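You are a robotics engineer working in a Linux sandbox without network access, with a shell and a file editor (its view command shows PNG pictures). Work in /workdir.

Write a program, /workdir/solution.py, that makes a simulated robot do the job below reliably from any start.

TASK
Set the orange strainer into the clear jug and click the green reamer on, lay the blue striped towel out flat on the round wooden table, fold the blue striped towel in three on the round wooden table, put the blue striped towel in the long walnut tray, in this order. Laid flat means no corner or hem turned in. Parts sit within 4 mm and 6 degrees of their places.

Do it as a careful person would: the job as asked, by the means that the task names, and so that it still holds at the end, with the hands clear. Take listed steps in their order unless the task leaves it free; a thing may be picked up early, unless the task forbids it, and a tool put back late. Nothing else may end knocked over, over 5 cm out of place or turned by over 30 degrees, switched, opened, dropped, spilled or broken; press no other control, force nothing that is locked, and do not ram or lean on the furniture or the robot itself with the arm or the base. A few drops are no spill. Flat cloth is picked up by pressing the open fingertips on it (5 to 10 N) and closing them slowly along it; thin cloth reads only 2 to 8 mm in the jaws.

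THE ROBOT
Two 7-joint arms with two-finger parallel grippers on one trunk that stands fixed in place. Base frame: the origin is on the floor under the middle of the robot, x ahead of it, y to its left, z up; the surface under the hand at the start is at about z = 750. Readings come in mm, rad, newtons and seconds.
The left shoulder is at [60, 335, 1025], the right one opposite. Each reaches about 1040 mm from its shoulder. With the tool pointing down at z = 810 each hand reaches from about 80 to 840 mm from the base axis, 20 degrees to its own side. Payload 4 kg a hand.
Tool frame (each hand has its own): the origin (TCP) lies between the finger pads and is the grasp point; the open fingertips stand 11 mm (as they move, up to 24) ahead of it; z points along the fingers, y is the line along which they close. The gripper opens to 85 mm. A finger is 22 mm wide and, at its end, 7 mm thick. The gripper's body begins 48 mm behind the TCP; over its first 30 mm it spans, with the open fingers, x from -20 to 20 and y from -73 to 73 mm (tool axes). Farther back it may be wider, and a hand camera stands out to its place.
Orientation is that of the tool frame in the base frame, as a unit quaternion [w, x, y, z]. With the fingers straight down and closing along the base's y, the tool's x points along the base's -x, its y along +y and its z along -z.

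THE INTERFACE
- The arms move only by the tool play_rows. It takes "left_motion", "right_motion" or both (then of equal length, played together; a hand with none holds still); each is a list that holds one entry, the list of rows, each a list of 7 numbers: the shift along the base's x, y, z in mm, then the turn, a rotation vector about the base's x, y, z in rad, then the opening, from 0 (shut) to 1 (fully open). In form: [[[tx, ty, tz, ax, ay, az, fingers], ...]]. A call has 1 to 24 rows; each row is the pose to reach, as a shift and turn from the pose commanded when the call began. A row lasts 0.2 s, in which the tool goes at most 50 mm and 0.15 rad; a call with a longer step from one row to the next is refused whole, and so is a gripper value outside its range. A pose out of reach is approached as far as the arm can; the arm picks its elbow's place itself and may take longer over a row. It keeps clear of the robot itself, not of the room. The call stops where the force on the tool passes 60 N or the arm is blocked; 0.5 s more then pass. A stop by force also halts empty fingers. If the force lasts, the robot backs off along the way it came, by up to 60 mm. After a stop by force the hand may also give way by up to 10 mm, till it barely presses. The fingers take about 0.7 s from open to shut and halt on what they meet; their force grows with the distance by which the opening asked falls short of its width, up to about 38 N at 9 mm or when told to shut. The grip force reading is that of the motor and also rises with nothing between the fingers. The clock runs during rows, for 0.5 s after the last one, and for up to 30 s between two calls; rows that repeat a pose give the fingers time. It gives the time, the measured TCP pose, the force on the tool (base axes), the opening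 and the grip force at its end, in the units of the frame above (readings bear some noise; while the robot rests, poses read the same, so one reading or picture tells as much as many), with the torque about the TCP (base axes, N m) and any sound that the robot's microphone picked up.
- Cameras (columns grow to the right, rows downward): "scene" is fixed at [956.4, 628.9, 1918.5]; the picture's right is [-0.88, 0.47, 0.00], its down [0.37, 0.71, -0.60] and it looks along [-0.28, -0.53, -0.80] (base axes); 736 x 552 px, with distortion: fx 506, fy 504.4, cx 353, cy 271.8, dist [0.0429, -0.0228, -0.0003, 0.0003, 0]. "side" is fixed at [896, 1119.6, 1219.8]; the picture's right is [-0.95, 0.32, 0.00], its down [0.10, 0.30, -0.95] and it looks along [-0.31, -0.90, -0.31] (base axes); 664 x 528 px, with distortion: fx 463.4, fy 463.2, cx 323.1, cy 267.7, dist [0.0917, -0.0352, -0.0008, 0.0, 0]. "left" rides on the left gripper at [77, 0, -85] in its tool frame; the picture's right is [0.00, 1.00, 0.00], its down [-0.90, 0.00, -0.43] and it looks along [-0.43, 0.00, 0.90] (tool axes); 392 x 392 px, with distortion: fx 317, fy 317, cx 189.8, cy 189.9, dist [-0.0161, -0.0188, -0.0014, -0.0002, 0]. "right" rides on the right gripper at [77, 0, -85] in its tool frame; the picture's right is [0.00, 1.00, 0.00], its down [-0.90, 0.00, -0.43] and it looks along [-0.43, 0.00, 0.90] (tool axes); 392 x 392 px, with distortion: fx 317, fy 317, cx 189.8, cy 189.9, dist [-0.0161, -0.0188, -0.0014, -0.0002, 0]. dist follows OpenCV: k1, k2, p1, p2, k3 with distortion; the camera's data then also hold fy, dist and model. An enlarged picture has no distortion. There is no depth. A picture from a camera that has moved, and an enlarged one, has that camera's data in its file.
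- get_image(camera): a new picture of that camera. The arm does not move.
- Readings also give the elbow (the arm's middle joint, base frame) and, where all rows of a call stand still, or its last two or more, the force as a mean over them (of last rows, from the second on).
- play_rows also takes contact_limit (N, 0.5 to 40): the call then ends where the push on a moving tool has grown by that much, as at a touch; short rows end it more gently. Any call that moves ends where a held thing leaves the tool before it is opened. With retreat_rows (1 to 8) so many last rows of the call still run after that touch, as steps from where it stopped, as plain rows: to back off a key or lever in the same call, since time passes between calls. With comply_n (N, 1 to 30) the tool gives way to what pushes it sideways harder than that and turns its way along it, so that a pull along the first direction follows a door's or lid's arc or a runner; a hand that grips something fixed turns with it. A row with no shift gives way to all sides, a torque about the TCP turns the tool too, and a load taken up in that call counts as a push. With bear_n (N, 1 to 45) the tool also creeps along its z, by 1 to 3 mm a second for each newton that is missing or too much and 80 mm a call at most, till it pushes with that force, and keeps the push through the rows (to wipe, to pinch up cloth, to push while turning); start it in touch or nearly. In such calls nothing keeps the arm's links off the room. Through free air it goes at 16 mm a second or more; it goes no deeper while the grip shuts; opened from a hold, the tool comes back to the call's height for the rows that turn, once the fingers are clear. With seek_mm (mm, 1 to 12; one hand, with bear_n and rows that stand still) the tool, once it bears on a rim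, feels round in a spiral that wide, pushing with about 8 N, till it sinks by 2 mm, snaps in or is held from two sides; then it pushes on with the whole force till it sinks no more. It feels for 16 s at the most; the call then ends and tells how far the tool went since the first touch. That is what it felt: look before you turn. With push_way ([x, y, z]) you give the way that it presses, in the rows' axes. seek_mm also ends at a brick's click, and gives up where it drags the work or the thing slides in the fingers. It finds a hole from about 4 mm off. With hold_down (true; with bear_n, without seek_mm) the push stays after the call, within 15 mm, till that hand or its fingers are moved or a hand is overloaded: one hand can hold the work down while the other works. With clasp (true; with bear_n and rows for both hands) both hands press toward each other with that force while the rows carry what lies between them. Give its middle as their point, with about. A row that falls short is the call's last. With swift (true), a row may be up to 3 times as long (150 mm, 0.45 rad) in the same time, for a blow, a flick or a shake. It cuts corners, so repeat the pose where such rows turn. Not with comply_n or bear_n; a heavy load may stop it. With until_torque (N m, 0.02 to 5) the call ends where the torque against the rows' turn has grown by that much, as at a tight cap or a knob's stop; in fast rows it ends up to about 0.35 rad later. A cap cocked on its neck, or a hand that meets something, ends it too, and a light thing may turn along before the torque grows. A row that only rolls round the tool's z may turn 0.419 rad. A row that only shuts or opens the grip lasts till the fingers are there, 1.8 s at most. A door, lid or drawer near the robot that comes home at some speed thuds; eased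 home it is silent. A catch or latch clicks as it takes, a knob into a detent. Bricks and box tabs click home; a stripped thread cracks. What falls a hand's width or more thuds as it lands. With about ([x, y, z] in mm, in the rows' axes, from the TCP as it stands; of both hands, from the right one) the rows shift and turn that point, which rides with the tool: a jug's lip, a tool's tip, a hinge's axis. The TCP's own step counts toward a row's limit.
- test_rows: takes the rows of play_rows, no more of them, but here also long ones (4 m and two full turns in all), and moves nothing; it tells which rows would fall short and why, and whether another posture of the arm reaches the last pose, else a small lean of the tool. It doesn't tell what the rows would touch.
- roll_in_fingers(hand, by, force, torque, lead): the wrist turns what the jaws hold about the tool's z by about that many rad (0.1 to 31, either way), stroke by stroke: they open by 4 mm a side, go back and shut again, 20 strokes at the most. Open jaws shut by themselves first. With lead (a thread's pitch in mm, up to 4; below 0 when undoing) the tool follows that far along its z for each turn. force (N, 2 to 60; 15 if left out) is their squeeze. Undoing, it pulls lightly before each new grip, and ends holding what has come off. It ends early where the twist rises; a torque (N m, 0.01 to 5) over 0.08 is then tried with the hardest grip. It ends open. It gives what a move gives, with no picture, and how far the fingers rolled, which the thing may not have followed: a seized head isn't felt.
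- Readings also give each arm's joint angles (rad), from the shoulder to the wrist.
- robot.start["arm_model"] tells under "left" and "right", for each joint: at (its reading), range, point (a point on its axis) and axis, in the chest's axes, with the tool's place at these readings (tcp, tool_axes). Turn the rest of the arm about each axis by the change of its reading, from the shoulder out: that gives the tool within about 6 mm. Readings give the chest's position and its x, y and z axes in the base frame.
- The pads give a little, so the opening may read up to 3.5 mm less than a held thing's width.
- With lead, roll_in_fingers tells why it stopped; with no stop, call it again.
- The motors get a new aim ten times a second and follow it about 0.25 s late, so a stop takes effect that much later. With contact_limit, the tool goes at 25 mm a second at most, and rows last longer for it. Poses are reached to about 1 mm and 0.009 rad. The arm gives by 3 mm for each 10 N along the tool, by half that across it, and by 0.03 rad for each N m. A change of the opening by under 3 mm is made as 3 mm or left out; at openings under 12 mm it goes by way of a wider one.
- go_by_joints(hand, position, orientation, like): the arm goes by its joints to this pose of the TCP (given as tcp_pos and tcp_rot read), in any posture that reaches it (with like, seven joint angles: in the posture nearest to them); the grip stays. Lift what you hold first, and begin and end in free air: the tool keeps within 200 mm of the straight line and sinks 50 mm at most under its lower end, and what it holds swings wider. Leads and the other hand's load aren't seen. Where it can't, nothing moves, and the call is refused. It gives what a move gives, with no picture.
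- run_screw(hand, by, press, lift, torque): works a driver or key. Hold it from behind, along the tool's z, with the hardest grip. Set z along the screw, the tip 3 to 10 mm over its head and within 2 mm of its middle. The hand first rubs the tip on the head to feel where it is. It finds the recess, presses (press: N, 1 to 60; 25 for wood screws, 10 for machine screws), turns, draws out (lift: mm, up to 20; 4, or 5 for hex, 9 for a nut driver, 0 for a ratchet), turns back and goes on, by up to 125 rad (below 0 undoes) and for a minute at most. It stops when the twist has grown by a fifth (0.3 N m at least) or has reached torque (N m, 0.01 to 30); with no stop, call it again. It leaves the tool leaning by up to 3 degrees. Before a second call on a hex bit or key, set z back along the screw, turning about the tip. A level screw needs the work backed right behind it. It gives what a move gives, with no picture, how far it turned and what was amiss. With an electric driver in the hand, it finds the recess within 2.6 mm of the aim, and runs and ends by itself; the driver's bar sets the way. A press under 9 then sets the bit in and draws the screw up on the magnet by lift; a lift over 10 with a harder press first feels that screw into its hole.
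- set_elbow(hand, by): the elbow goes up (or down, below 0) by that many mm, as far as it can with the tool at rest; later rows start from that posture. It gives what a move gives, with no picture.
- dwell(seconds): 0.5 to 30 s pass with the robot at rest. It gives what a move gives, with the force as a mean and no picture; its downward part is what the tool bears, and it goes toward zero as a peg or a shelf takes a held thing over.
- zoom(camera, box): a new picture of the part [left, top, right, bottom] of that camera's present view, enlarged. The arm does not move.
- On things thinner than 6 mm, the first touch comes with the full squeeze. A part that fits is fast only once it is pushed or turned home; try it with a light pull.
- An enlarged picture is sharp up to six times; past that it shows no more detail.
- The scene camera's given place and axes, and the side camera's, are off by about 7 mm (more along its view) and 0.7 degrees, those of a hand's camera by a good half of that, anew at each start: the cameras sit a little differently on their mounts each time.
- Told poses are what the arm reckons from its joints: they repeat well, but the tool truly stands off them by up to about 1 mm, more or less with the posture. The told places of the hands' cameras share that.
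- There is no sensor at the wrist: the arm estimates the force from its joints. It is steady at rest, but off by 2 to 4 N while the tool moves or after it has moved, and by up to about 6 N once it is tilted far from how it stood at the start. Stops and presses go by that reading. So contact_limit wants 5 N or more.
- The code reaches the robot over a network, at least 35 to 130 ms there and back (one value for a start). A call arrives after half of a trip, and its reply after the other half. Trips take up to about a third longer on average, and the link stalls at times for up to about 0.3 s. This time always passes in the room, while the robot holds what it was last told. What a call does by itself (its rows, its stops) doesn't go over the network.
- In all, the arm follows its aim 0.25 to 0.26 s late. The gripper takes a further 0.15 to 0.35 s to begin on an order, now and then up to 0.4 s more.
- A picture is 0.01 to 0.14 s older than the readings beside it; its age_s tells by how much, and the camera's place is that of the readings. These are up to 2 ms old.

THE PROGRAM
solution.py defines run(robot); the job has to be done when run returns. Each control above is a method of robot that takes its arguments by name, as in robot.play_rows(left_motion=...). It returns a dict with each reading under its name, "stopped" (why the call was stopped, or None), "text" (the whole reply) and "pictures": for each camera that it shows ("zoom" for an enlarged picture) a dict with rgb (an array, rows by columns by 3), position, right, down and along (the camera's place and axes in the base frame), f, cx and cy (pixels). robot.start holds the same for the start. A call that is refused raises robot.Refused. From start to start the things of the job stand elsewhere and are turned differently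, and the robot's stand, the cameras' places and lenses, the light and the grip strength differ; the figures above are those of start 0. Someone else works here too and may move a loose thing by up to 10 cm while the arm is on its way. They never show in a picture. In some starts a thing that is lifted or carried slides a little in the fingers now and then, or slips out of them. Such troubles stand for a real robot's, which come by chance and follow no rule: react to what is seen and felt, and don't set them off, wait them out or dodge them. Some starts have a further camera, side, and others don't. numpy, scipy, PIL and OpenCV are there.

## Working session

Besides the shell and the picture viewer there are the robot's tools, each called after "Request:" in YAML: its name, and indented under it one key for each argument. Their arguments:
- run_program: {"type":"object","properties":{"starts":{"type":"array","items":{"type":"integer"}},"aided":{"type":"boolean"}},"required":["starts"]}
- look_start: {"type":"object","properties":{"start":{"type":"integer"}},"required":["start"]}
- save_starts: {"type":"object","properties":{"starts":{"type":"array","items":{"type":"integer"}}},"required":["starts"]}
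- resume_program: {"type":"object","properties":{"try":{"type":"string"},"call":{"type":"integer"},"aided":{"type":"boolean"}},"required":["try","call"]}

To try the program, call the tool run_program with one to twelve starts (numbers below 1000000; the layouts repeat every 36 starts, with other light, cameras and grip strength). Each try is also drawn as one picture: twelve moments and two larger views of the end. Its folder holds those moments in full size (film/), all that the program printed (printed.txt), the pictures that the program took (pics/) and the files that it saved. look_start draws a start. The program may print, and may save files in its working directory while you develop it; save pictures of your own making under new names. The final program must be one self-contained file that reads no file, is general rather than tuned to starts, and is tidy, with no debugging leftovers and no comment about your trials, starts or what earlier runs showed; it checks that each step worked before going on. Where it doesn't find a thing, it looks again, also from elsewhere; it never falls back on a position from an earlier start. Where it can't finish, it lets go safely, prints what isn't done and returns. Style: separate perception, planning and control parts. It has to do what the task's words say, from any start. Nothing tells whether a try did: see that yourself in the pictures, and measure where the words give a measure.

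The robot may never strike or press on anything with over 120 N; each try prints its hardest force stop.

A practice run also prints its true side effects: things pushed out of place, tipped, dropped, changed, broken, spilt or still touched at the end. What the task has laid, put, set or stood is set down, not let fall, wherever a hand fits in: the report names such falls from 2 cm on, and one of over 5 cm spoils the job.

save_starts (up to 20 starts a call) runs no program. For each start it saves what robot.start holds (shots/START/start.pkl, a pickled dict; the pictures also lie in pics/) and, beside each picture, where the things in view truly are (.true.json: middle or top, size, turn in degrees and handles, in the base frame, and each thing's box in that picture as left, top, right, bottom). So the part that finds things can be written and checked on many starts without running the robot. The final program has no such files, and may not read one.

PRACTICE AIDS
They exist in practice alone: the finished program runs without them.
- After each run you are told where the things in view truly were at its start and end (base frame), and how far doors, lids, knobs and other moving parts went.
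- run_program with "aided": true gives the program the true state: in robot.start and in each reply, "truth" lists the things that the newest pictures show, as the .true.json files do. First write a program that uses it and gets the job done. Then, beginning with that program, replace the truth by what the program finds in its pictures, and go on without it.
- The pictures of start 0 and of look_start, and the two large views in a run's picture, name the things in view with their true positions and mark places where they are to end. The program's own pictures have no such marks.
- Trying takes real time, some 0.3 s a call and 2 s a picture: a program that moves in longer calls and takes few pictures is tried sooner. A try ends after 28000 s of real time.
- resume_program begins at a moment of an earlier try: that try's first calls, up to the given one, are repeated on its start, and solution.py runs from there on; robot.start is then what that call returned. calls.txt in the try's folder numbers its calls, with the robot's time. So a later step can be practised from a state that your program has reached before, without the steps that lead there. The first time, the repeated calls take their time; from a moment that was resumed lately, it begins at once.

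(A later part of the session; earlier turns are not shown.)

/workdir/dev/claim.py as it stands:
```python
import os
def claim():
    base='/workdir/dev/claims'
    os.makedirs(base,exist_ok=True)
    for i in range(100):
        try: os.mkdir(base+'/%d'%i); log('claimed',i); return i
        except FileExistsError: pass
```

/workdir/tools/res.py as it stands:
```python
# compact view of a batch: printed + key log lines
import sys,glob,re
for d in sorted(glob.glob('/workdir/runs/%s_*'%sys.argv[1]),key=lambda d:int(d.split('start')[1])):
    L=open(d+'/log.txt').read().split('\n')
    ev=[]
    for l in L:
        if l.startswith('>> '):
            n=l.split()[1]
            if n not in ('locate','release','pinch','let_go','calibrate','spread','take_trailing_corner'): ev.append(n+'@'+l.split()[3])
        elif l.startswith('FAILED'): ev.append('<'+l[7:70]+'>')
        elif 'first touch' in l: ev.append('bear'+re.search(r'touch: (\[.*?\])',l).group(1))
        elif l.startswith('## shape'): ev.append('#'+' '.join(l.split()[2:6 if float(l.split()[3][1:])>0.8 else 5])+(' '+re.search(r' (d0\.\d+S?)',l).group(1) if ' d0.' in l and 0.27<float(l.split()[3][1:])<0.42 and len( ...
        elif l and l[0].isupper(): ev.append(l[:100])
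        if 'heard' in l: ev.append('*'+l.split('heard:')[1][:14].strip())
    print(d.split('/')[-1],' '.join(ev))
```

Request:
run_program:
  starts: [0,1,2,3,4,7,12,13,16,24,29,35]
  aided: true

```text
start 0: the program ran to its end; ended at 165 s after 68 calls; force stops 0; side effects: none; picture: runs/072_start0/film.png
truly, at the start (base frame, mm): press jug middle [566.0, -41.0, 784.0], turned -90.0 degrees; press strainer middle [651.0, -41.0, 767.0], turned -90.0 degrees; reamer middle [606.0, 44.0, 776.0], turned -90.0 degrees; blue striped towel middle [536.0, -268.0, 770.0], its own corners [[426.0, -225.0, 756.0], [435.0, -333.0, 753.0], [564.0, -295.0, 780.0], [633.0, -205.0, 751.0]], 24% lying open; round wooden table top [783.0, -281.0, 750.0], turned -90.0 degrees; long walnut tray inside top [671.0, -556.0, 755.0], turned -90.0 degrees; press tray middle [606.0, -1.0, 756.0], turned -90.0 degrees
truly, at the end (base frame, mm): press jug middle [566.0, -41.0, 784.0], turned -90.0 degrees; press strainer middle [651.0, -41.0, 767.0], turned -90.0 degrees; reamer middle [606.0, 44.0, 776.0], turned -90.0 degrees; blue striped towel middle [684.0, -286.0, 751.0], its own corners [[890.0, -118.0, 752.0], [920.0, -406.0, 761.0], [479.0, -445.0, 764.0], [449.0, -165.0, 753.0]], 99% lying open; round wooden table top [783.0, -281.0, 750.0], turned -90.0 degrees; long walnut tray inside top [671.0, -556.0, 755.0], turned -90.0 degrees

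start 1: the program ran to its end; ended at 172 s after 73 calls; force stops 0; side effects: none; picture: runs/072_start1/film.png
truly, at the start (base frame, mm): press jug middle [516.0, 59.0, 784.0], turned -90.0 degrees; press strainer middle [601.0, 59.0, 767.0], turned -90.0 degrees; reamer middle [556.0, 144.0, 776.0], turned -90.0 degrees; blue striped towel middle [486.0, -168.0, 770.0], its own corners [[376.0, -125.0, 756.0], [385.0, -233.0, 753.0], [514.0, -195.0, 780.0], [583.0, -105.0, 751.0]], 24% lying open; round wooden table top [733.0, -181.0, 750.0], turned -90.0 degrees; long walnut tray inside top [621.0, -456.0, 755.0], turned -90.0 degrees; press tray middle [556.0, 99.0, 756.0], turned -90.0 degrees; long walnut tray middle [621.0, -456.0, 762.0], turned -90.0 degrees
truly, at the end (base frame, mm): press jug middle [516.0, 59.0, 784.0], turned -90.0 degrees; press strainer middle [601.0, 59.0, 767.0], turned -90.0 degrees; reamer middle [556.0, 144.0, 776.0], turned -90.0 degrees; blue striped towel middle [636.0, -189.0, 752.0], its own corners [[791.0, -26.0, 758.0], [787.0, -317.0, 753.0], [431.0, -345.0, 763.0], [408.0, -62.0, 753.0]], 90% lying open; round wooden table top [733.0, -181.0, 750.0], turned -90.0 degrees; long walnut tray inside top [621.0, -456.0, 755.0], turned -90.0 degrees; press tray middle [556.0, 99.0, 756.0], turned -90.0 degrees

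start 2: the program ran to its end; ended at 163 s after 63 calls; force stops 0; side effects: none; picture: runs/072_start2/film.png
truly, at the start (base frame, mm): press jug middle [616.0, -41.0, 784.0], turned -90.0 degrees; press strainer middle [701.0, -41.0, 767.0], turned -90.0 degrees; reamer middle [656.0, 44.0, 776.0], turned -90.0 degrees; blue striped towel middle [586.0, -268.0, 770.0], its own corners [[476.0, -225.0, 756.0], [485.0, -333.0, 753.0], [614.0, -295.0, 780.0], [683.0, -205.0, 751.0]], 24% lying open; round wooden table top [833.0, -281.0, 750.0], turned -90.0 degrees; long walnut tray inside top [721.0, -556.0, 755.0], turned -90.0 degrees; press tray middle [656.0, -1.0, 756.0], turned -90.0 degrees
truly, at the end (base frame, mm): press jug middle [616.0, -41.0, 784.0], turned -90.0 degrees; press strainer middle [701.0, -41.0, 767.0], turned -90.0 degrees; reamer middle [656.0, 44.0, 776.0], turned -90.0 degrees; blue striped towel middle [736.0, -284.0, 751.0], its own corners [[897.0, -132.0, 753.0], [908.0, -413.0, 763.0], [522.0, -436.0, 753.0], [514.0, -145.0, 753.0]], 93% lying open; round wooden table top [833.0, -281.0, 750.0], turned -90.0 degrees; long walnut tray inside top [721.0, -556.0, 755.0], turned -90.0 degrees

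start 3: the program ran to its end; ended at 161 s after 62 calls; force stops 0; side effects: none; picture: runs/072_start3/film.png
truly, at the start (base frame, mm): press jug middle [616.0, -91.0, 784.0], turned -90.0 degrees; press strainer middle [701.0, -91.0, 767.0], turned -90.0 degrees; reamer middle [656.0, -6.0, 776.0], turned -90.0 degrees; blue striped towel middle [586.0, -318.0, 770.0], its own corners [[476.0, -275.0, 756.0], [485.0, -383.0, 753.0], [614.0, -345.0, 780.0], [683.0, -255.0, 751.0]], 24% lying open; round wooden table top [833.0, -331.0, 750.0], turned -90.0 degrees; long walnut tray inside top [721.0, -606.0, 755.0], turned -90.0 degrees; press tray middle [656.0, -51.0, 756.0], turned -90.0 degrees
truly, at the end (base frame, mm): press jug middle [616.0, -91.0, 784.0], turned -90.0 degrees; press strainer middle [701.0, -91.0, 767.0], turned -90.0 degrees; reamer middle [656.0, -6.0, 776.0], turned -90.0 degrees; blue striped towel middle [719.0, -331.0, 751.0], its own corners [[879.0, -180.0, 757.0], [886.0, -471.0, 753.0], [504.0, -483.0, 752.0], [497.0, -191.0, 753.0]], 93% lying open; round wooden table top [833.0, -331.0, 750.0], turned -90.0 degrees; long walnut tray inside top [721.0, -606.0, 755.0], turned -90.0 degrees

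start 4: the program ran to its end; ended at 160 s after 63 calls; force stops 0; side effects: none; picture: runs/072_start4/film.png
truly, at the start (base frame, mm): press jug middle [666.0, 9.0, 784.0], turned -90.0 degrees; press strainer middle [751.0, 9.0, 767.0], turned -90.0 degrees; reamer middle [706.0, 94.0, 776.0], turned -90.0 degrees; blue striped towel middle [636.0, -218.0, 770.0], its own corners [[526.0, -175.0, 756.0], [535.0, -283.0, 753.0], [664.0, -245.0, 780.0], [733.0, -155.0, 751.0]], 24% lying open; round wooden table top [883.0, -231.0, 750.0], turned -90.0 degrees; long walnut tray inside top [771.0, -506.0, 755.0], turned -90.0 degrees; press tray middle [706.0, 49.0, 756.0], turned -90.0 degrees
truly, at the end (base frame, mm): press jug middle [666.0, 9.0, 784.0], turned -90.0 degrees; press strainer middle [751.0, 9.0, 767.0], turned -90.0 degrees; reamer middle [706.0, 94.0, 776.0], turned -90.0 degrees; blue striped towel middle [793.0, -244.0, 752.0], its own corners [[922.0, -84.0, 752.0], [954.0, -362.0, 753.0], [591.0, -395.0, 771.0], [565.0, -118.0, 753.0]], 88% lying open; round wooden table top [883.0, -231.0, 750.0], turned -90.0 degrees; long walnut tray inside top [771.0, -506.0, 755.0], turned -90.0 degrees

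start 7: the program ran to its end; ended at 197 s after 79 calls; force stops 0; side effects: none; picture: runs/072_start7/film.png
truly, at the start (base frame, mm): press jug middle [566.0, 9.0, 784.0], turned -90.0 degrees; press strainer middle [651.0, 9.0, 767.0], turned -90.0 degrees; reamer middle [606.0, 94.0, 776.0], turned -90.0 degrees; blue striped towel middle [536.0, -218.0, 770.0], its own corners [[426.0, -175.0, 756.0], [435.0, -283.0, 753.0], [564.0, -245.0, 780.0], [633.0, -155.0, 751.0]], 24% lying open; round wooden table top [783.0, -231.0, 750.0], turned -90.0 degrees; long walnut tray inside top [671.0, -506.0, 755.0], turned -90.0 degrees; press tray middle [606.0, 49.0, 756.0], turned -90.0 degrees
truly, at the end (base frame, mm): press jug middle [566.0, 9.0, 784.0], turned -90.0 degrees; press strainer middle [651.0, 9.0, 767.0], turned -90.0 degrees; reamer middle [606.0, 94.0, 776.0], turned -90.0 degrees; blue striped towel middle [543.0, -203.0, 752.0], its own corners [[747.0, -41.0, 751.0], [769.0, -316.0, 758.0], [360.0, -360.0, 774.0], [395.0, -84.0, 766.0]], 91% lying open; round wooden table top [783.0, -231.0, 750.0], turned -90.0 degrees; long walnut tray inside top [671.0, -506.0, 755.0], turned -90.0 degrees

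start 12: the program ran to its end; ended at 188 s after 75 calls; force stops 0; side effects: none; picture: runs/072_start12/film.png
truly, at the start (base frame, mm): press jug middle [616.0, -141.0, 784.0], turned -90.0 degrees; press strainer middle [701.0, -141.0, 767.0], turned -90.0 degrees; reamer middle [656.0, -56.0, 776.0], turned -90.0 degrees; blue striped towel middle [586.0, -368.0, 770.0], its own corners [[476.0, -325.0, 756.0], [485.0, -433.0, 753.0], [614.0, -395.0, 780.0], [683.0, -305.0, 751.0]], 24% lying open; round wooden table top [833.0, -381.0, 750.0], turned -90.0 degrees; long walnut tray inside top [721.0, -656.0, 755.0], turned -90.0 degrees; press tray middle [656.0, -101.0, 756.0], turned -90.0 degrees
truly, at the end (base frame, mm): press jug middle [616.0, -141.0, 784.0], turned -90.0 degrees; press strainer middle [701.0, -141.0, 767.0], turned -90.0 degrees; reamer middle [656.0, -56.0, 776.0], turned -90.0 degrees; blue striped towel middle [592.0, -349.0, 752.0], its own corners [[797.0, -182.0, 751.0], [819.0, -472.0, 764.0], [389.0, -514.0, 751.0], [361.0, -226.0, 753.0]], 99% lying open; round wooden table top [833.0, -381.0, 750.0], turned -90.0 degrees; long walnut tray inside top [721.0, -656.0, 755.0], turned -90.0 degrees; checked napkin middle [348.0, 536.0, 619.0], its own corners [[449.0, 600.0, 601.0], [445.0, 515.0, 601.0], [367.0, 398.0, 601.0], [273.0, 579.0, 605.0]], 29% lying open

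start 13: the program ran to its end; ended at 196 s after 75 calls; force stops 0; side effects: none; picture: runs/072_start13/film.png
truly, at the start (base frame, mm): press jug middle [666.0, 9.0, 784.0], turned -90.0 degrees; press strainer middle [751.0, 9.0, 767.0], turned -90.0 degrees; reamer middle [706.0, 94.0, 776.0], turned -90.0 degrees; blue striped towel middle [636.0, -218.0, 770.0], its own corners [[526.0, -175.0, 756.0], [535.0, -283.0, 753.0], [664.0, -245.0, 780.0], [733.0, -155.0, 751.0]], 24% lying open; round wooden table top [883.0, -231.0, 750.0], turned -90.0 degrees; long walnut tray inside top [771.0, -506.0, 755.0], turned -90.0 degrees
truly, at the end (base frame, mm): press jug middle [666.0, 9.0, 784.0], turned -90.0 degrees; press strainer middle [751.0, 9.0, 767.0], turned -90.0 degrees; reamer middle [706.0, 94.0, 776.0], turned -90.0 degrees; blue striped towel middle [645.0, -202.0, 752.0], its own corners [[841.0, -38.0, 766.0], [840.0, -308.0, 769.0], [482.0, -360.0, 766.0], [468.0, -76.0, 768.0]], 93% lying open; round wooden table top [883.0, -231.0, 750.0], turned -90.0 degrees; long walnut tray inside top [771.0, -506.0, 755.0], turned -90.0 degrees

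start 16: the program ran to its end; ended at 200 s after 80 calls; force stops 0; side effects: none; picture: runs/072_start16/film.png
truly, at the start (base frame, mm): press jug middle [616.0, -141.0, 784.0], turned -90.0 degrees; press strainer middle [701.0, -141.0, 767.0], turned -90.0 degrees; reamer middle [656.0, -56.0, 776.0], turned -90.0 degrees; blue striped towel middle [586.0, -368.0, 770.0], its own corners [[476.0, -325.0, 756.0], [485.0, -433.0, 753.0], [614.0, -395.0, 780.0], [683.0, -305.0, 751.0]], 24% lying open; round wooden table top [833.0, -381.0, 750.0], turned -90.0 degrees; long walnut tray inside top [721.0, -656.0, 755.0], turned -90.0 degrees; press tray middle [656.0, -101.0, 756.0], turned -90.0 degrees
truly, at the end (base frame, mm): press jug middle [616.0, -141.0, 784.0], turned -90.0 degrees; press strainer middle [701.0, -148.0, 767.0], turned -75.0 degrees; reamer middle [656.0, -56.0, 776.0], turned -90.0 degrees; blue striped towel middle [582.0, -353.0, 751.0], its own corners [[791.0, -186.0, 755.0], [806.0, -476.0, 765.0], [377.0, -518.0, 751.0], [365.0, -228.0, 751.0]], 99% lying open; round wooden table top [833.0, -381.0, 750.0], turned -90.0 degrees; long walnut tray inside top [721.0, -656.0, 755.0], turned -90.0 degrees; checked napkin middle [348.0, 536.0, 619.0], its own corners [[449.0, 600.0, 601.0], [445.0, 515.0, 601.0], [367.0, 398.0, 601.0], [273.0, 579.0, 605.0]], 29% lying open

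start 24: the program ran to its end; ended at 176 s after 73 calls; force stops 0; side effects: none; picture: runs/072_start24/film.png
truly, at the start (base frame, mm): press jug middle [666.0, 59.0, 784.0], turned -90.0 degrees; press strainer middle [751.0, 59.0, 767.0], turned -90.0 degrees; reamer middle [706.0, 144.0, 776.0], turned -90.0 degrees; blue striped towel middle [636.0, -168.0, 770.0], its own corners [[526.0, -125.0, 756.0], [535.0, -233.0, 753.0], [664.0, -195.0, 780.0], [733.0, -105.0, 751.0]], 24% lying open; round wooden table top [883.0, -181.0, 750.0], turned -90.0 degrees; long walnut tray inside top [771.0, -456.0, 755.0], turned -90.0 degrees; press tray middle [706.0, 99.0, 756.0], turned -90.0 degrees
truly, at the end (base frame, mm): press jug middle [666.0, 59.0, 784.0], turned -90.0 degrees; press strainer middle [751.0, 59.0, 767.0], turned -90.0 degrees; reamer middle [706.0, 144.0, 776.0], turned -90.0 degrees; blue striped towel middle [792.0, -195.0, 752.0], its own corners [[960.0, -37.0, 754.0], [975.0, -317.0, 764.0], [582.0, -345.0, 763.0], [564.0, -62.0, 756.0]], 92% lying open; round wooden table top [883.0, -181.0, 750.0], turned -90.0 degrees; long walnut tray inside top [771.0, -456.0, 755.0], turned -90.0 degrees

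start 29: the program ran to its end; ended at 162 s after 65 calls; force stops 0; side effects: none; picture: runs/072_start29/film.png
truly, at the start (base frame, mm): press jug middle [516.0, 9.0, 784.0], turned -90.0 degrees; press strainer middle [601.0, 9.0, 767.0], turned -90.0 degrees; reamer middle [556.0, 94.0, 776.0], turned -90.0 degrees; blue striped towel middle [486.0, -218.0, 770.0], its own corners [[376.0, -175.0, 756.0], [385.0, -283.0, 753.0], [514.0, -245.0, 780.0], [583.0, -155.0, 751.0]], 24% lying open; round wooden table top [733.0, -231.0, 750.0], turned -90.0 degrees; long walnut tray inside top [621.0, -506.0, 755.0], turned -90.0 degrees; press tray middle [556.0, 49.0, 756.0], turned -90.0 degrees; long walnut tray middle [621.0, -506.0, 762.0], turned -90.0 degrees
truly, at the end (base frame, mm): press jug middle [516.0, 9.0, 784.0], turned -90.0 degrees; press strainer middle [601.0, 9.0, 767.0], turned -90.0 degrees; reamer middle [556.0, 94.0, 776.0], turned -90.0 degrees; blue striped towel middle [627.0, -234.0, 751.0], its own corners [[786.0, -70.0, 754.0], [805.0, -362.0, 754.0], [422.0, -396.0, 757.0], [395.0, -110.0, 755.0]], 93% lying open; round wooden table top [733.0, -231.0, 750.0], turned -90.0 degrees; long walnut tray inside top [621.0, -506.0, 755.0], turned -90.0 degrees

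start 35: the program ran to its end; ended at 201 s after 73 calls; force stops 0; side effects: none; picture: runs/072_start35/film.png
truly, at the start (base frame, mm): press jug middle [616.0, -141.0, 784.0], turned -90.0 degrees; press strainer middle [701.0, -141.0, 767.0], turned -90.0 degrees; reamer middle [656.0, -56.0, 776.0], turned -90.0 degrees; blue striped towel middle [586.0, -368.0, 770.0], its own corners [[476.0, -325.0, 756.0], [485.0, -433.0, 753.0], [614.0, -395.0, 780.0], [683.0, -305.0, 751.0]], 24% lying open; round wooden table top [833.0, -381.0, 750.0], turned -90.0 degrees; long walnut tray inside top [721.0, -656.0, 755.0], turned -90.0 degrees; press tray middle [656.0, -101.0, 756.0], turned -90.0 degrees
truly, at the end (base frame, mm): press jug middle [620.0, -113.0, 784.0], turned -90.0 degrees; press strainer middle [706.0, -135.0, 767.0], turned -86.0 degrees; reamer middle [656.0, -56.0, 776.0], turned -90.0 degrees; blue striped towel middle [578.0, -353.0, 751.0], its own corners [[788.0, -188.0, 751.0], [801.0, -478.0, 766.0], [375.0, -518.0, 751.0], [352.0, -230.0, 751.0]], 100% lying open; round wooden table top [833.0, -381.0, 750.0], turned -90.0 degrees; long walnut tray inside top [721.0, -656.0, 755.0], turned -90.0 degrees; checked napkin middle [348.0, 536.0, 619.0], its own corners [[449.0, 600.0, 601.0], [445.0, 515.0, 601.0], [367.0, 398.0, 601.0], [273.0, 579.0, 605.0]], 29% lying open
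```

```bash
cd /workdir; ls; wc -l src/*.py; cat tools/build.sh; cat tools/r.sh
```

```text
__pycache__
dev
pics
runs
shots
solution.py
src
src_bak_0135
src_bak_1815
src_bak_1915
src_bak_2035
src_bak_2325
start0
tools
view
  115 src/00_head.py
  113 src/20_camera.py
  190 src/21_things.py
  238 src/22_towel.py
  301 src/30_planning.py
  161 src/40_control.py
  130 src/50_base.py
  250 src/52_press.py
  461 src/54_towel.py
 1959 total
#!/bin/bash
cd /workdir
if [ -z "$1" ]; then cat src/*.py | sed -e :a -e '/^\n*$/{$d;N;ba' -e '}' > solution.py; else cat src/*.py dev/hooks.py dev/claim.py dev/$1.py > solution.py; fi
python3 -m py_compile solution.py && wc -l solution.py; date +%T
#!/bin/bash
python3 /workdir/tools/res.py $1 | sed 's/take_hem@[0-9]* //g; s/pull_straight/pull/g; s/stroke_corner_out/stroke/g; s/#1 A0.[12][^#]*#2 [^ ]* [^ ]* \([0-9]*\/[01]\.[0-9]* \)\?//; s/ stow@[0-9]* stow/ stow/; s/Variant //; s/take@[0-9]* //g; s/set_on_base@[0-9]* //g; s/press_reamer_down@[0-9]* //; s/put_down_what_is_held@[0-9]* //g' | cut -c1-${2:-900}
```

```bash
cd /workdir; cat src/54_towel.py
```

```text
PINCH_OPENING, PINCH_FORCE, PINCH_INSET = 46.0, 7.0, 20.0
HEM_BITE, HEM_BITE_INSET = 36.0, 14.0
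GATHERED_OPENING, RELEASE_OPENING = 13.0, 62.0
DIAGONAL = float(np.hypot(TOWEL_LENGTH, TOWEL_WIDTH))
DIAGONAL_ANGLE = float(np.degrees(np.arctan2(TOWEL_LENGTH, TOWEL_WIDTH)))  # from a short hem
HEM_SPAN = TOWEL_WIDTH - 2 * PINCH_INSET
HANGING_LENGTH = TOWEL_LENGTH - PINCH_INSET - PINCH_OPENING / 2  # of the cloth below fingers that hold a short hem
HEM_RELEASE_HEIGHT, HEM_LEAN, FARTHEST_HANG = 9.0, 50.0, 500
LAYING_SKEW = 2.5  # by which the hanging towel turns clockwise as it is laid
TOWEL_STEPS = ["lay the towel out flat", "fold the towel in three", "put the towel in the tray"]
STRIP_OPENING, STRIP_INSET, STRIP_STAGES = 70.0, 33.0, (46.0, 22.0)
STRIP_HANG = TOWEL_WIDTH - STRIP_INSET - STRIP_OPENING / 2
MOST_VAIN_TRIES, MOST_RELAYS, MOST_STOWINGS, MOST_FOLDS = 3, 7, 3, 3
MOST_DISORDER = 0.025


class TowelWork:
    """Flattens, folds and stows the towel."""

    def __init__(self, place):
        self.place, self.arms, self.planner = place, place.arms, place.planner
        self.lane = choose_lane(place.table_centre, self.planner.obstacles.values())
        self.expected, self.let_go_at = self.lane.at(200), None
        self.to_diagonal = {}  # for each hand, the angle from its heading to the diagonal from the corner it holds
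        self.done, self.was_flat, self.is_neat = 0, False, False
        self.relays, self.folds, self.stowings = 0, 0, 0
        self.vain_tries, self.touch_ups, self.loosened_to = 0, [], None

    # ---------------------------------------------------------------- looking

    def shape_in(self, views, target):
        return TowelShape(views, target, self.planner.surface(target) + 2, self.planner.obstacles["press tray"])

    def observe(self):
        """The towel's shape from two slants, so that no glare hides a hem."""
        target, back = self.expected, at_height(self.lane.axis, 0)
        for distance in (560, 640, 640):
            views = [self.place.look("right", target - back * shift, distance, self.lane.angle, slant)
                     for shift, slant in ((0, 0), (60, 16))]
            shape = self.shape_in(views, target)
            if not shape.cut.any():
                break
            target = at_height((shape.centre + shape.outline[shape.cut].mean(axis=0)) / 2, TABLE_Z)
        return shape

    def observe_near(self, hand, target):
        """The part of the towel round a target, seen by one hand while the other holds on."""
        views = [self.place.look(hand, target, 300, self.planner.bearing(hand, target), slant) for slant in (-6, 14)]
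        return self.shape_in(views, target)

    # ---------------------------------------------------------------- gripping and letting go

    def pinch(self, grips, stages=(GATHERED_OPENING,)):
        """Presses the open fingertips on the cloth, shuts them by stages and lifts the cloth a little."""
        self.place.travel({hand: altered(grip, (0, 0, 28)) for hand, grip in grips.items()})
        self.arms.press_down(grips, PINCH_FORCE)
        for opening in stages:
            self.arms.set_opening(grips, opening)
            excess = {hand: self.arms.force(hand)[2] - PINCH_FORCE * (opening != stages[-1]) for hand in grips}
            self.arms.move({hand: altered(self.arms.pose[hand], (0, 0, 0.5 * GIVE * excess[hand])) for hand in grips})
        self.arms.set_opening(grips, 0.0)
        self.arms.shift(grips, (0, 0, 25), SLOW)
        if not all(self.arms.holds(hand) for hand in grips):
            raise StepFailed("a pinch missed the cloth")

    def let_go(self, hands, height=6.0):
        """Lowers what the hands hold to just over the table, opens them and draws them back off it."""
        z = max(self.planner.surface(self.arms.pose[hand]) for hand in hands) + height
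        low = {hand: fingertips_at(self.arms.pose[hand], z) for hand in hands}
        self.arms.move(low, SLOW)
        opened = {hand: altered(pose, opening=RELEASE_OPENING) for hand, pose in low.items()}
        raised = {hand: max(pose, fingertips_at(pose, z), key=lambda p: p[HEIGHT]) for hand, pose in opened.items()}
        self.arms.move(raised, rest=4)
        self.arms.move({hand: altered(pose, 25 * UP - 35 * tool_axes(pose)[:, 2]) for hand, pose in raised.items()}, 20)
        self.let_go_at = np.mean([pose[:2] for pose in low.values()], axis=0)

    def pinch_corner(self, hand, corner, best=None):
        """Pinches a corner across its short hem, of the two ways round rather that nearer to the heading `best`.

        With none given, it is the way that lets the wrist hold the diagonal toward the other hand.
        """
        across = near_axis(corner.heading(0), 15)
        best = corner.heading(90) + 90 * SIDE[hand] if best is None else best
        grip = self.place.choose(hand, self.planner.presses(
            hand, corner.place + PINCH_INSET * np.sqrt(2) * corner.inward, PINCH_OPENING,
            lambda yaw: across(yaw) + 2.0 * (np.abs(wrap(yaw - best)) > 90)))
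        self.pinch({hand: grip})
        self.to_diagonal[hand] = corner.heading(DIAGONAL_ANGLE) - grip[YAW]

    def hem_grips(self, hem):
        """Pinches at the two ends of a hem that close across it, the left hand's at the end more to the left."""
        along = unit(hem.right - hem.left)
        ends = [(hem.left, along, hem.inward_left), (hem.right, -along, hem.inward_right)]
        ends.sort(key=lambda end: -end[0] @ left_of(self.lane.axis))
        choices = {}
        for hand, (corner, along, inward) in zip(HANDS, ends):
            across = near_axis(angle_of(left_of(unit(inward + 0.25 * along))), 25)
            choices[hand] = self.planner.presses(
                hand, corner + PINCH_INSET * (along + inward), PINCH_OPENING,
                lambda yaw: across(yaw) + (hand == "left") * (direction(yaw) @ along < 0))
        return self.planner.best_pair(choices)

    def held_line(self):
        return (self.arms.pose["left"] - self.arms.pose["right"])[:2]

    def carry_between(self, stations, span, across, step=CARRY, to_line=None, lean=None):
        """Carries the cloth between both hands through stations, with the line between them turned to `across`.

        The fingers' faces come to lie along that line, or at the angles `to_line`, and may end with a given lean.
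        """
        start, line = (self.arms.pose["left"] + self.arms.pose["right"])[PLACE] / 2, self.held_line()
        turn = wrap(across - angle_of(line))
        middles = [start + (stations[0] - start) * share for share in (0.25, 0.5, 0.75)] + list(stations)
        shares = [0.25, 0.5, 0.75] + [1.0] * len(stations)
        halves = [direction(angle_of(line) + share * turn) * (norm(line) + share * (span - norm(line))) / 2
                  for share in shares]
        waypoints = {}
        for hand in HANDS:
            pose, inward = self.arms.pose[hand], across + 180 * (hand == "left")
            miss = inward - pose[YAW] - turn
            yaw = pose[YAW] + turn + (wrap(miss - to_line[hand]) if to_line else wrap(miss, 180))
            yaw = self.within_roll(hand, yaw, stations[-1][:2] + SIDE[hand] * halves[-1])
            waypoints[hand] = [altered(pose, SIDE[hand] * half, place=middle, yaw=pose[YAW] + share * (yaw - pose[YAW]))
                               for middle, half, share in zip(middles, halves, shares)]
        if lean is not None:
            ends = self.planner.best_pair({hand: self.planner.leaning(waypoints[hand][-1], lean) for hand in HANDS})
            waypoints = {hand: waypoints[hand][:-1] + [ends[hand]] for hand in HANDS}
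        self.place.carry(waypoints, step, keep_end=lean is not None)

    def within_roll(self, hand, yaw, place):
        bearing = self.planner.bearing(hand, place)
        return float(np.clip(yaw, bearing - 115, bearing + 115))

    # ---------------------------------------------------------------- laying flat

    def loosen(self, hem):
        """Pulls a heap long by the middle of a hem. What look like its corners may be folds; those that trail are real."""
        end = self.lane.at(538 if hem.inward @ self.lane.axis < 0 else 0, -5, 25)
        if norm(end[:2] - hem.middle) < 150:
            raise NoWay("there is no room to pull the heap long")
        self.pinch({"right": self.place.choose("right", self.planner.presses(
            "right", hem.middle + HEM_BITE_INSET * hem.inward, HEM_BITE, near_axis(angle_of(hem.inward), 15)))})
        pose = self.arms.pose["right"]
        self.place.carry({"right": [altered(pose, place=0.6 * pose[PLACE] + 0.4 * end + 60 * UP),
                                    altered(pose, place=end)]}, 20)
        self.let_go(["right"])
        self.expected, self.loosened_to = self.lane.at(260), end[:2]

    def take_any_corner(self, shape):
        """Pinches the best of the corners that the right hand reaches; one that was just held comes last."""
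        def merit(corner):
            just_held = self.let_go_at is not None and norm(corner.place - self.let_go_at) < 120
            return norm(corner.place - shape.centre) + 60 * corner.hemmed - 300 * just_held

        for corner in sorted(shape.corners, key=merit, reverse=True):
            with suppress(NoWay):
                return self.pinch_corner("right", corner)
        raise StepFailed("no corner of the towel is in reach")

    def draw_out(self):
        """Hangs the towel from the right hand and drags it along the lane's diagonal; returns the way it trails."""
        top, *way = [self.lane.at(*station) for station in (
            (45, 140, DIAGONAL + 25), (120, 100, DIAGONAL - 50), (535, -125, 20))]
        pose, trail = self.arms.pose["right"], unit((top - way[-1])[:2])
        hanging = altered(pose, place=top, yaw=self.within_roll(
            "right", wrap(angle_of(trail) - self.to_diagonal["right"]), way[-1]))
        self.place.carry({"right": [altered(pose, place=(pose[PLACE] + top) / 2), hanging]})
        self.shake("right")
        self.place.carry({"right": [altered(hanging, place=station) for station in way]})
        return trail

    def shake(self, hand):
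        pose = self.arms.pose[hand]
        strokes = [altered(pose, (0, 0, rise)) for rise in (-60, -60, 10, 10, -60, -60, 10, 10, 0)]
        self.arms.move({hand: strokes}, step=100, swift=True, rest=3)

    def find_opposite_corner(self):
        """Draws the towel out, and anew if need be, till the corner opposite the held one trails open."""
        for attempt in range(3):
            trail, held = self.draw_out(), self.arms.pose["right"][:2]
            corner = self.observe_near("left", at_height(held + trail * 450, TABLE_Z)).farthest_from(held)
            if norm(corner.place - held) > 400 and (corner.hemmed or attempt == 2):
                return corner
            self.place.travel({"left": self.place.rest_pose("left")})
        raise StepFailed("the towel has not come open")

    def spread(self, most):
        """Draws the hands apart till the cloth between them is taut, and eases it again."""
        line = self.held_line()
        apart = unit(line) * max(most - norm(line), 1) / 2
        if self.arms.move({hand: altered(self.arms.pose[hand], SIDE[hand] * apart) for hand in HANDS},
                          step=5, contact_limit=5):
            return norm(self.held_line()) - 14
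        return norm(self.held_line()) - 4

    def lay_doubled(self):
        """Lays the towel down doubled along the held diagonal, so that its two other corners lie open."""
        across = self.lane.angle + 90
        self.carry_between([self.lane.at(335, -15, 310)], norm(self.held_line()) - 5, across, to_line=self.to_diagonal)
        span = self.spread(490)
        self.carry_between([self.lane.at(325, -15, 270), self.lane.at(50, -15, 25)], span, across,
                           to_line=self.to_diagonal)

    def find_other_end(self, hand, held):
        """The free corner of the short hem that runs outward from a held corner of the doubled towel."""
        expected = held + 270 * direction(self.lane.angle + SIDE[hand] * (90 - DIAGONAL_ANGLE))
        for corner in sorted(self.observe_near(hand, at_height(expected, TABLE_Z)).corners,
                             key=lambda corner: norm(corner.place - expected)):
            if 215 < norm(held - corner.place) < 320 and abs(wrap(corner.heading(0) - angle_of(held - corner.place))) < 25:
                return corner
        raise StepFailed("the other end of the short hem was not found")

    def open_from_heap(self, shape):
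        """Goes from one corner to the opposite one, then to both ends of a short hem, and lays the towel out."""
        self.take_any_corner(shape)
        corner = self.find_opposite_corner()
        self.pinch_corner("left", corner)
        self.lay_doubled()
        free = "right" if corner.hem_side > 0 else "left"  # the other hand's short hem has come to lie on top
        self.let_go([free])
        self.pinch_corner(free, self.find_other_end(free, self.arms.pose[OTHER[free]][:2]), self.lane.angle)
        self.lay_outward()

    def lay_hem(self, stations, way):
        span = np.clip(norm(self.held_line()), HEM_SPAN - 8, HEM_SPAN + 15)
        slope, end = np.tan(np.radians(LAYING_SKEW)), stations[-1][0]
        self.carry_between([self.lane.at(along, slope * (along - end), height) for along, height in stations], span,
                           self.lane.angle + 90 + LAYING_SKEW, lean=way * HEM_LEAN * self.lane.axis)
        self.let_go(HANDS, HEM_RELEASE_HEIGHT)
        self.touch_ups = [partial(self.pull_straight, way=-way), self.stroke_corner_out]

    def lay_outward(self):
        """Hangs the towel from the held short hem over the lane's near end and lays it away from the robot."""
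        hang, end = HANGING_LENGTH, HANGING_LENGTH + 42
        self.lay_hem([(20, hang + 45), (-20, hang + 25), (50, hang - 25), (260, 175), (end - 40, 50), (end, 38)], 1)

    def lay_inward(self):
        """Hangs the towel from the held short hem over the lane's far end and lays it toward the robot."""
        hang = HANGING_LENGTH
        far = next(along for along in range(FARTHEST_HANG, 0, -10) if all(self.planner.reaches(
            hand, self.lane.at(along, SIDE[hand] * HEM_SPAN / 2, hang + 25)) for hand in HANDS))
        end = np.clip(far - hang - 55, 5, 20)
        self.lay_hem([(far - 60, hang + 45), (far, hang + 25), (far - 70, hang - 25), (far - 280, 175),
                      (end + 40, 50), (end, 38)], -1)

    def slide(self, spots, stroke, opening=20.0, heading_cost=np.zeros_like):
        """Presses on the cloth at a spot for each hand, and slides it along by a stroke."""
        choices = {hand: self.planner.strokes(hand, spot, stroke, opening, heading_cost) for hand, spot in spots.items()}
        presses = self.planner.best_pair(choices) if len(spots) == 2 else {
            hand: self.planner.best(hand, choices[hand], self.place.rest_pose(OTHER[hand]))[0] for hand in spots}
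        self.place.travel({hand: altered(presses[hand], 45 * UP) if hand in spots else self.place.rest_pose(hand)
                           for hand in HANDS})
        self.arms.press_down(presses, 5)
        self.arms.shift(spots, stroke, 8)
        self.arms.shift(spots, 40 * UP, 20)

    def pull_straight(self, shape, way):
        """Slides the towel under both hands by one short hem, which pulls out the ridges at the other."""
        outline = shape.rectangle()
        axis, (length, width) = direction(outline.angle), outline.size
        hem = outline.centre + way * (length / 2 - 24) * axis
        for inset, pull in ((25, 48), (50, 48), (50, 30)):
            with suppress(NoWay):
                return self.slide({hand: hem + SIDE[hand] * (width / 2 - inset) * left_of(axis) for hand in HANDS},
                                  way * pull * axis)
        raise NoWay("the hands do not reach the hem")

    def stroke_corner_out(self, shape):
        """Slides the corner that falls most short of its place out to that place."""
        if not is_nearly_flat(shape, 35.0):
            raise NoWay("more is amiss than a corner")
        ideal, actual, inward = bluntest_corner(shape)
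        hand = "left" if (ideal - shape.centre) @ left_of(self.lane.axis) > 0 else "right"
        self.slide({hand: actual + 12 * inward}, ideal - actual - 2 * inward)

    def choose_hem(self, shape, near=None):
        """The best short hem that both hands can pinch, with those pinches.

        It has to lie open, unless it is the trailing end of a heap that was just pulled long. The one that is
        nearest to a given place comes first; with none given, the one that was held last comes last.
        """
        def merit(hem):
            if near is not None:
                return -norm(hem.middle - near)
            just_held = self.let_go_at is not None and norm(hem.middle - self.let_go_at) < 200
            return min(hem.length, TOWEL_WIDTH - 10) + 40 * hem.square_ends - 200 * just_held + 0.02 * hem.middle[0]

        least_square_ends = 0 if shape.area > 0.8 * TOWEL_AREA else 2
        for hem in sorted(shape.hems(), key=merit, reverse=True):
            lies_open = hem.length > TOWEL_WIDTH - 35 and hem.square_ends >= least_square_ends
            if lies_open or self.loosened_to is not None and norm(hem.middle - self.loosened_to) > 200:
                with suppress(NoWay):
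                    return hem, self.hem_grips(hem)
        return None, None

    def take_hem(self, grips):
        """Pinches both ends of a hem and draws out the pleats between them."""
        self.pinch(grips)
        self.loosened_to = None
        if norm(self.held_line()) < HEM_SPAN - 30:
            self.arms.shift(HANDS, (0, 0, 40), 20)
            if all(self.spread(HEM_SPAN - 10) < HEM_SPAN - 50 for _ in range(3)):
                raise StepFailed("what the hands hold is not one whole hem")

    def flatten_once(self, shape):
        """Does the next thing that opens the towel.

        A pinch mostly straightens a corner that is turned under. If not, the towel is laid the other side up.
        """
        if shape.area > 0.87 * TOWEL_AREA:
            self.vain_tries = 0
            while self.touch_ups:
                with suppress(NoWay):
                    return self.touch_ups.pop(0)(shape)
        self.touch_ups = []
        near, turn_over = None, False
        if is_nearly_flat(shape, 45.0):
            self.relays += 1
            turn_over, blunt = self.relays % 3 == 0, bluntest_corner(shape)[0]
            near = 2 * shape.centre - blunt if turn_over else blunt
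        hem, grips = self.choose_hem(shape, near) if self.vain_tries < MOST_VAIN_TRIES else (None, None)
        if hem:
            self.vain_tries += 1
            self.take_hem(grips)
            way = 1 if (hem.inward @ self.lane.axis < 0) != turn_over else -1
            self.lay_outward() if way > 0 else self.lay_inward()
            if turn_over:
                self.touch_ups = []
            return None
        self.vain_tries, self.loosened_to = 0, None
        if max(shape.rectangle().size) < 280:
            for hem in sorted(shape.hems(), key=lambda hem: hem.waviness - 3 * hem.square_ends):
                with suppress(NoWay):
                    return self.loosen(hem)
        self.vain_tries = 1
        return self.open_from_heap(shape)

    # ---------------------------------------------------------------- folding and stowing

    def crease_grips(self, crease, axis, width):
        """Pinches across a crease, as near to its two ends as the hands get."""
        for inset in (PINCH_INSET, 32.0, 44.0):
            with suppress(NoWay):
                return self.planner.best_pair({hand: self.planner.presses(
                    hand, crease + SIDE[hand] * (width / 2 - inset) * left_of(axis), PINCH_OPENING,
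                    near_axis(angle_of(axis) + 90, 20)) for hand in HANDS})
        raise NoWay("the hands do not reach the crease")

    def fold(self, outline):
        """Lifts the towel across its far third's crease and lays that crease on the near hem, in a zigzag."""
        axis, (length, width) = direction(outline.angle), outline.size
        crease = outline.centre + (length / 2 - THIRD) * axis
        self.pinch(self.crease_grips(crease, axis, width))
        arc = [(60, 52), (150, 82), (230, 42), (2 * THIRD - 20, 0)]
        self.place.carry_unturned([at_height(-back * axis, rise) for back, rise in arc], 20)
        self.let_go(HANDS, 12.0)
        self.expected = at_height(outline.centre - THIRD * axis, TABLE_Z)

    def lift_folded(self, shape):
        """Hangs the folded towel from its neater end; returns the angle from that end's way to the hand's heading."""
        outline = shape.rectangle()
        end = min((side * left_of(direction(outline.angle)) for side in (1, -1)),
                  key=lambda end: shape.disorder(end) - 0.004 * end.sum())
        spot = outline.centre + (outline.size[1] / 2 - STRIP_INSET) * end
        self.pinch({"right": self.place.choose("right", self.planner.presses(
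            "right", spot, STRIP_OPENING, near_axis(outline.angle, 8)))}, STRIP_STAGES)
        pose = self.arms.pose["right"]
        lifted = altered(pose, place=at_height(outline.centre + 30 * end, TABLE_Z + STRIP_HANG + 90))
        self.place.carry({"right": [altered(pose, (*(-30 * end), 110)), lifted]})
        return 90.0 * np.sign(wrap(pose[YAW] - angle_of(end)))

    def stow(self, shape):
        """Draws the hanging, folded towel in over the tray's near wall, which combs its layers, and pats it down."""
        to_heading = self.lift_folded(shape)
        tray = self.place.relocate_tray("walnut tray")
        axis, wall, hang = direction(tray.angle), -tray.size[0] / 2, STRIP_HANG
        last = hang - TOWEL_WIDTH / 2 + 12
        stations = [(wall - 50, hang + 80), (wall - 50, hang + 10), (wall - 20, hang - 12), (wall + 50, hang - 55),
                    (wall + 165, hang - 140), (last - 25, 50), (last, 30)]
        way = [make_pose(at_height(tray.centre + along * axis, TABLE_Z + tray.wall + rise), tray.angle + to_heading,
                         opening=0.0) for along, rise in stations]
        way[-1] = self.place.choose("right", self.planner.leaning(way[-1], HEM_LEAN * axis))
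        self.expected = at_height(tray.centre, TABLE_Z)
        self.place.carry({"right": way}, 24, keep_end=True)
        self.let_go(["right"], 10.0)
        with suppress(NoWay):
            self.slide({"right": tray.centre + (TOWEL_WIDTH / 2 - 20) * axis}, 10 * axis, 50.0, near_axis(tray.angle, 10))

    # ---------------------------------------------------------------- recovering

    def put_down_what_is_held(self):
        """Takes empty hands away and lays whatever is still held on the lane."""
        for hand in HANDS:
            if not self.arms.holds(hand):
                self.arms.set_opening([hand], max(RELEASE_OPENING, self.arms.pose[hand][OPENING]))
                self.place.withdraw(hand)
        holding = [hand for hand in HANDS if self.arms.holds(hand)]
        if not holding:
            return
        if max(self.arms.pose[hand][HEIGHT] for hand in holding) > TABLE_Z + 60:
            half = min(norm(self.held_line()), 240) / 2 if len(holding) == 2 else 0
            self.place.carry({hand: [altered(self.arms.pose[hand], place=self.lane.at(along, SIDE[hand] * half, height))
                                     for along, height in ((40, 520), (330, 30))] for hand in holding})
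        self.let_go(holding)

    # ---------------------------------------------------------------- the steps

    def lies_free(self, shape):
        """Whether the towel lies along the lane, on the table and clear of all things."""
        return (norm(shape.outline - self.place.table_centre).max() < TABLE_RADIUS + 2
                and abs(wrap(shape.rectangle().angle - self.lane.angle, 180)) < 20
                and all(block.gap_in_plan(shape.outline).min() > -2 for block in self.planner.obstacles.values()))

    def lies_in_tray(self, shape):
        return self.place.relocate_tray("walnut tray").gap_in_plan(shape.outline).max() < 0

    def next_step(self):
        """Looks at the towel and does what is next; tells whether nothing was left to do."""
        shape = self.observe()
        self.expected = self.lane.at(200)
        if self.done and is_folded(shape) and (self.folds == MOST_FOLDS or not shape.has_seam()):
            self.done = 3 if self.stowings and self.lies_in_tray(shape) else 2
            self.is_neat = shape.disorder() < MOST_DISORDER and not shape.has_seam()
            if self.done == 3 and (self.is_neat or (self.stowings, self.folds) == (MOST_STOWINGS, MOST_FOLDS)):
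                return True
            if self.stowings < MOST_STOWINGS:
                self.done, self.stowings = 2, self.stowings + 1
                self.stow(shape)
                return False
        if (is_flat(shape) or self.relays >= MOST_RELAYS and is_nearly_flat(shape)) and self.lies_free(shape):
            self.done, self.was_flat = 1, is_flat(shape)
            self.stowings, self.folds = 0, min(self.folds + 1, MOST_FOLDS)
            with suppress(NoWay):
                self.fold(shape.rectangle())
                return False
        if self.done and not is_nearly_flat(shape):
            self.touch_ups, self.vain_tries = [], MOST_VAIN_TRIES  # the creases of a folded towel would pass for hems
        self.done = 0
        self.flatten_once(shape)
        return False

    def finish(self):
        """Does the three steps; returns those that are not done."""
        repeat_till_done(self.next_step, self.put_down_what_is_held, 70)
        flaws = [("turn out every corner before folding", self.done and not self.was_flat),
                 ("straighten the folded towel's top layer", self.done == 3 and not self.is_neat)]
        return [flaw for flaw, is_there in flaws if is_there] + TOWEL_STEPS[self.done:]


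def run(robot):
    place = Workplace(robot)
    try:
        place.survey()
    except StepFailed as failure:
        print(f"Nothing is done: {failure}.")
        return
    undone = PressWork(place).finish() + TowelWork(place).finish()
    for hand in HANDS:
        with suppress(StepFailed):
            place.withdraw(hand)
    print("Not done: " + "; ".join(undone) + "." if undone else "All steps are done.")
```

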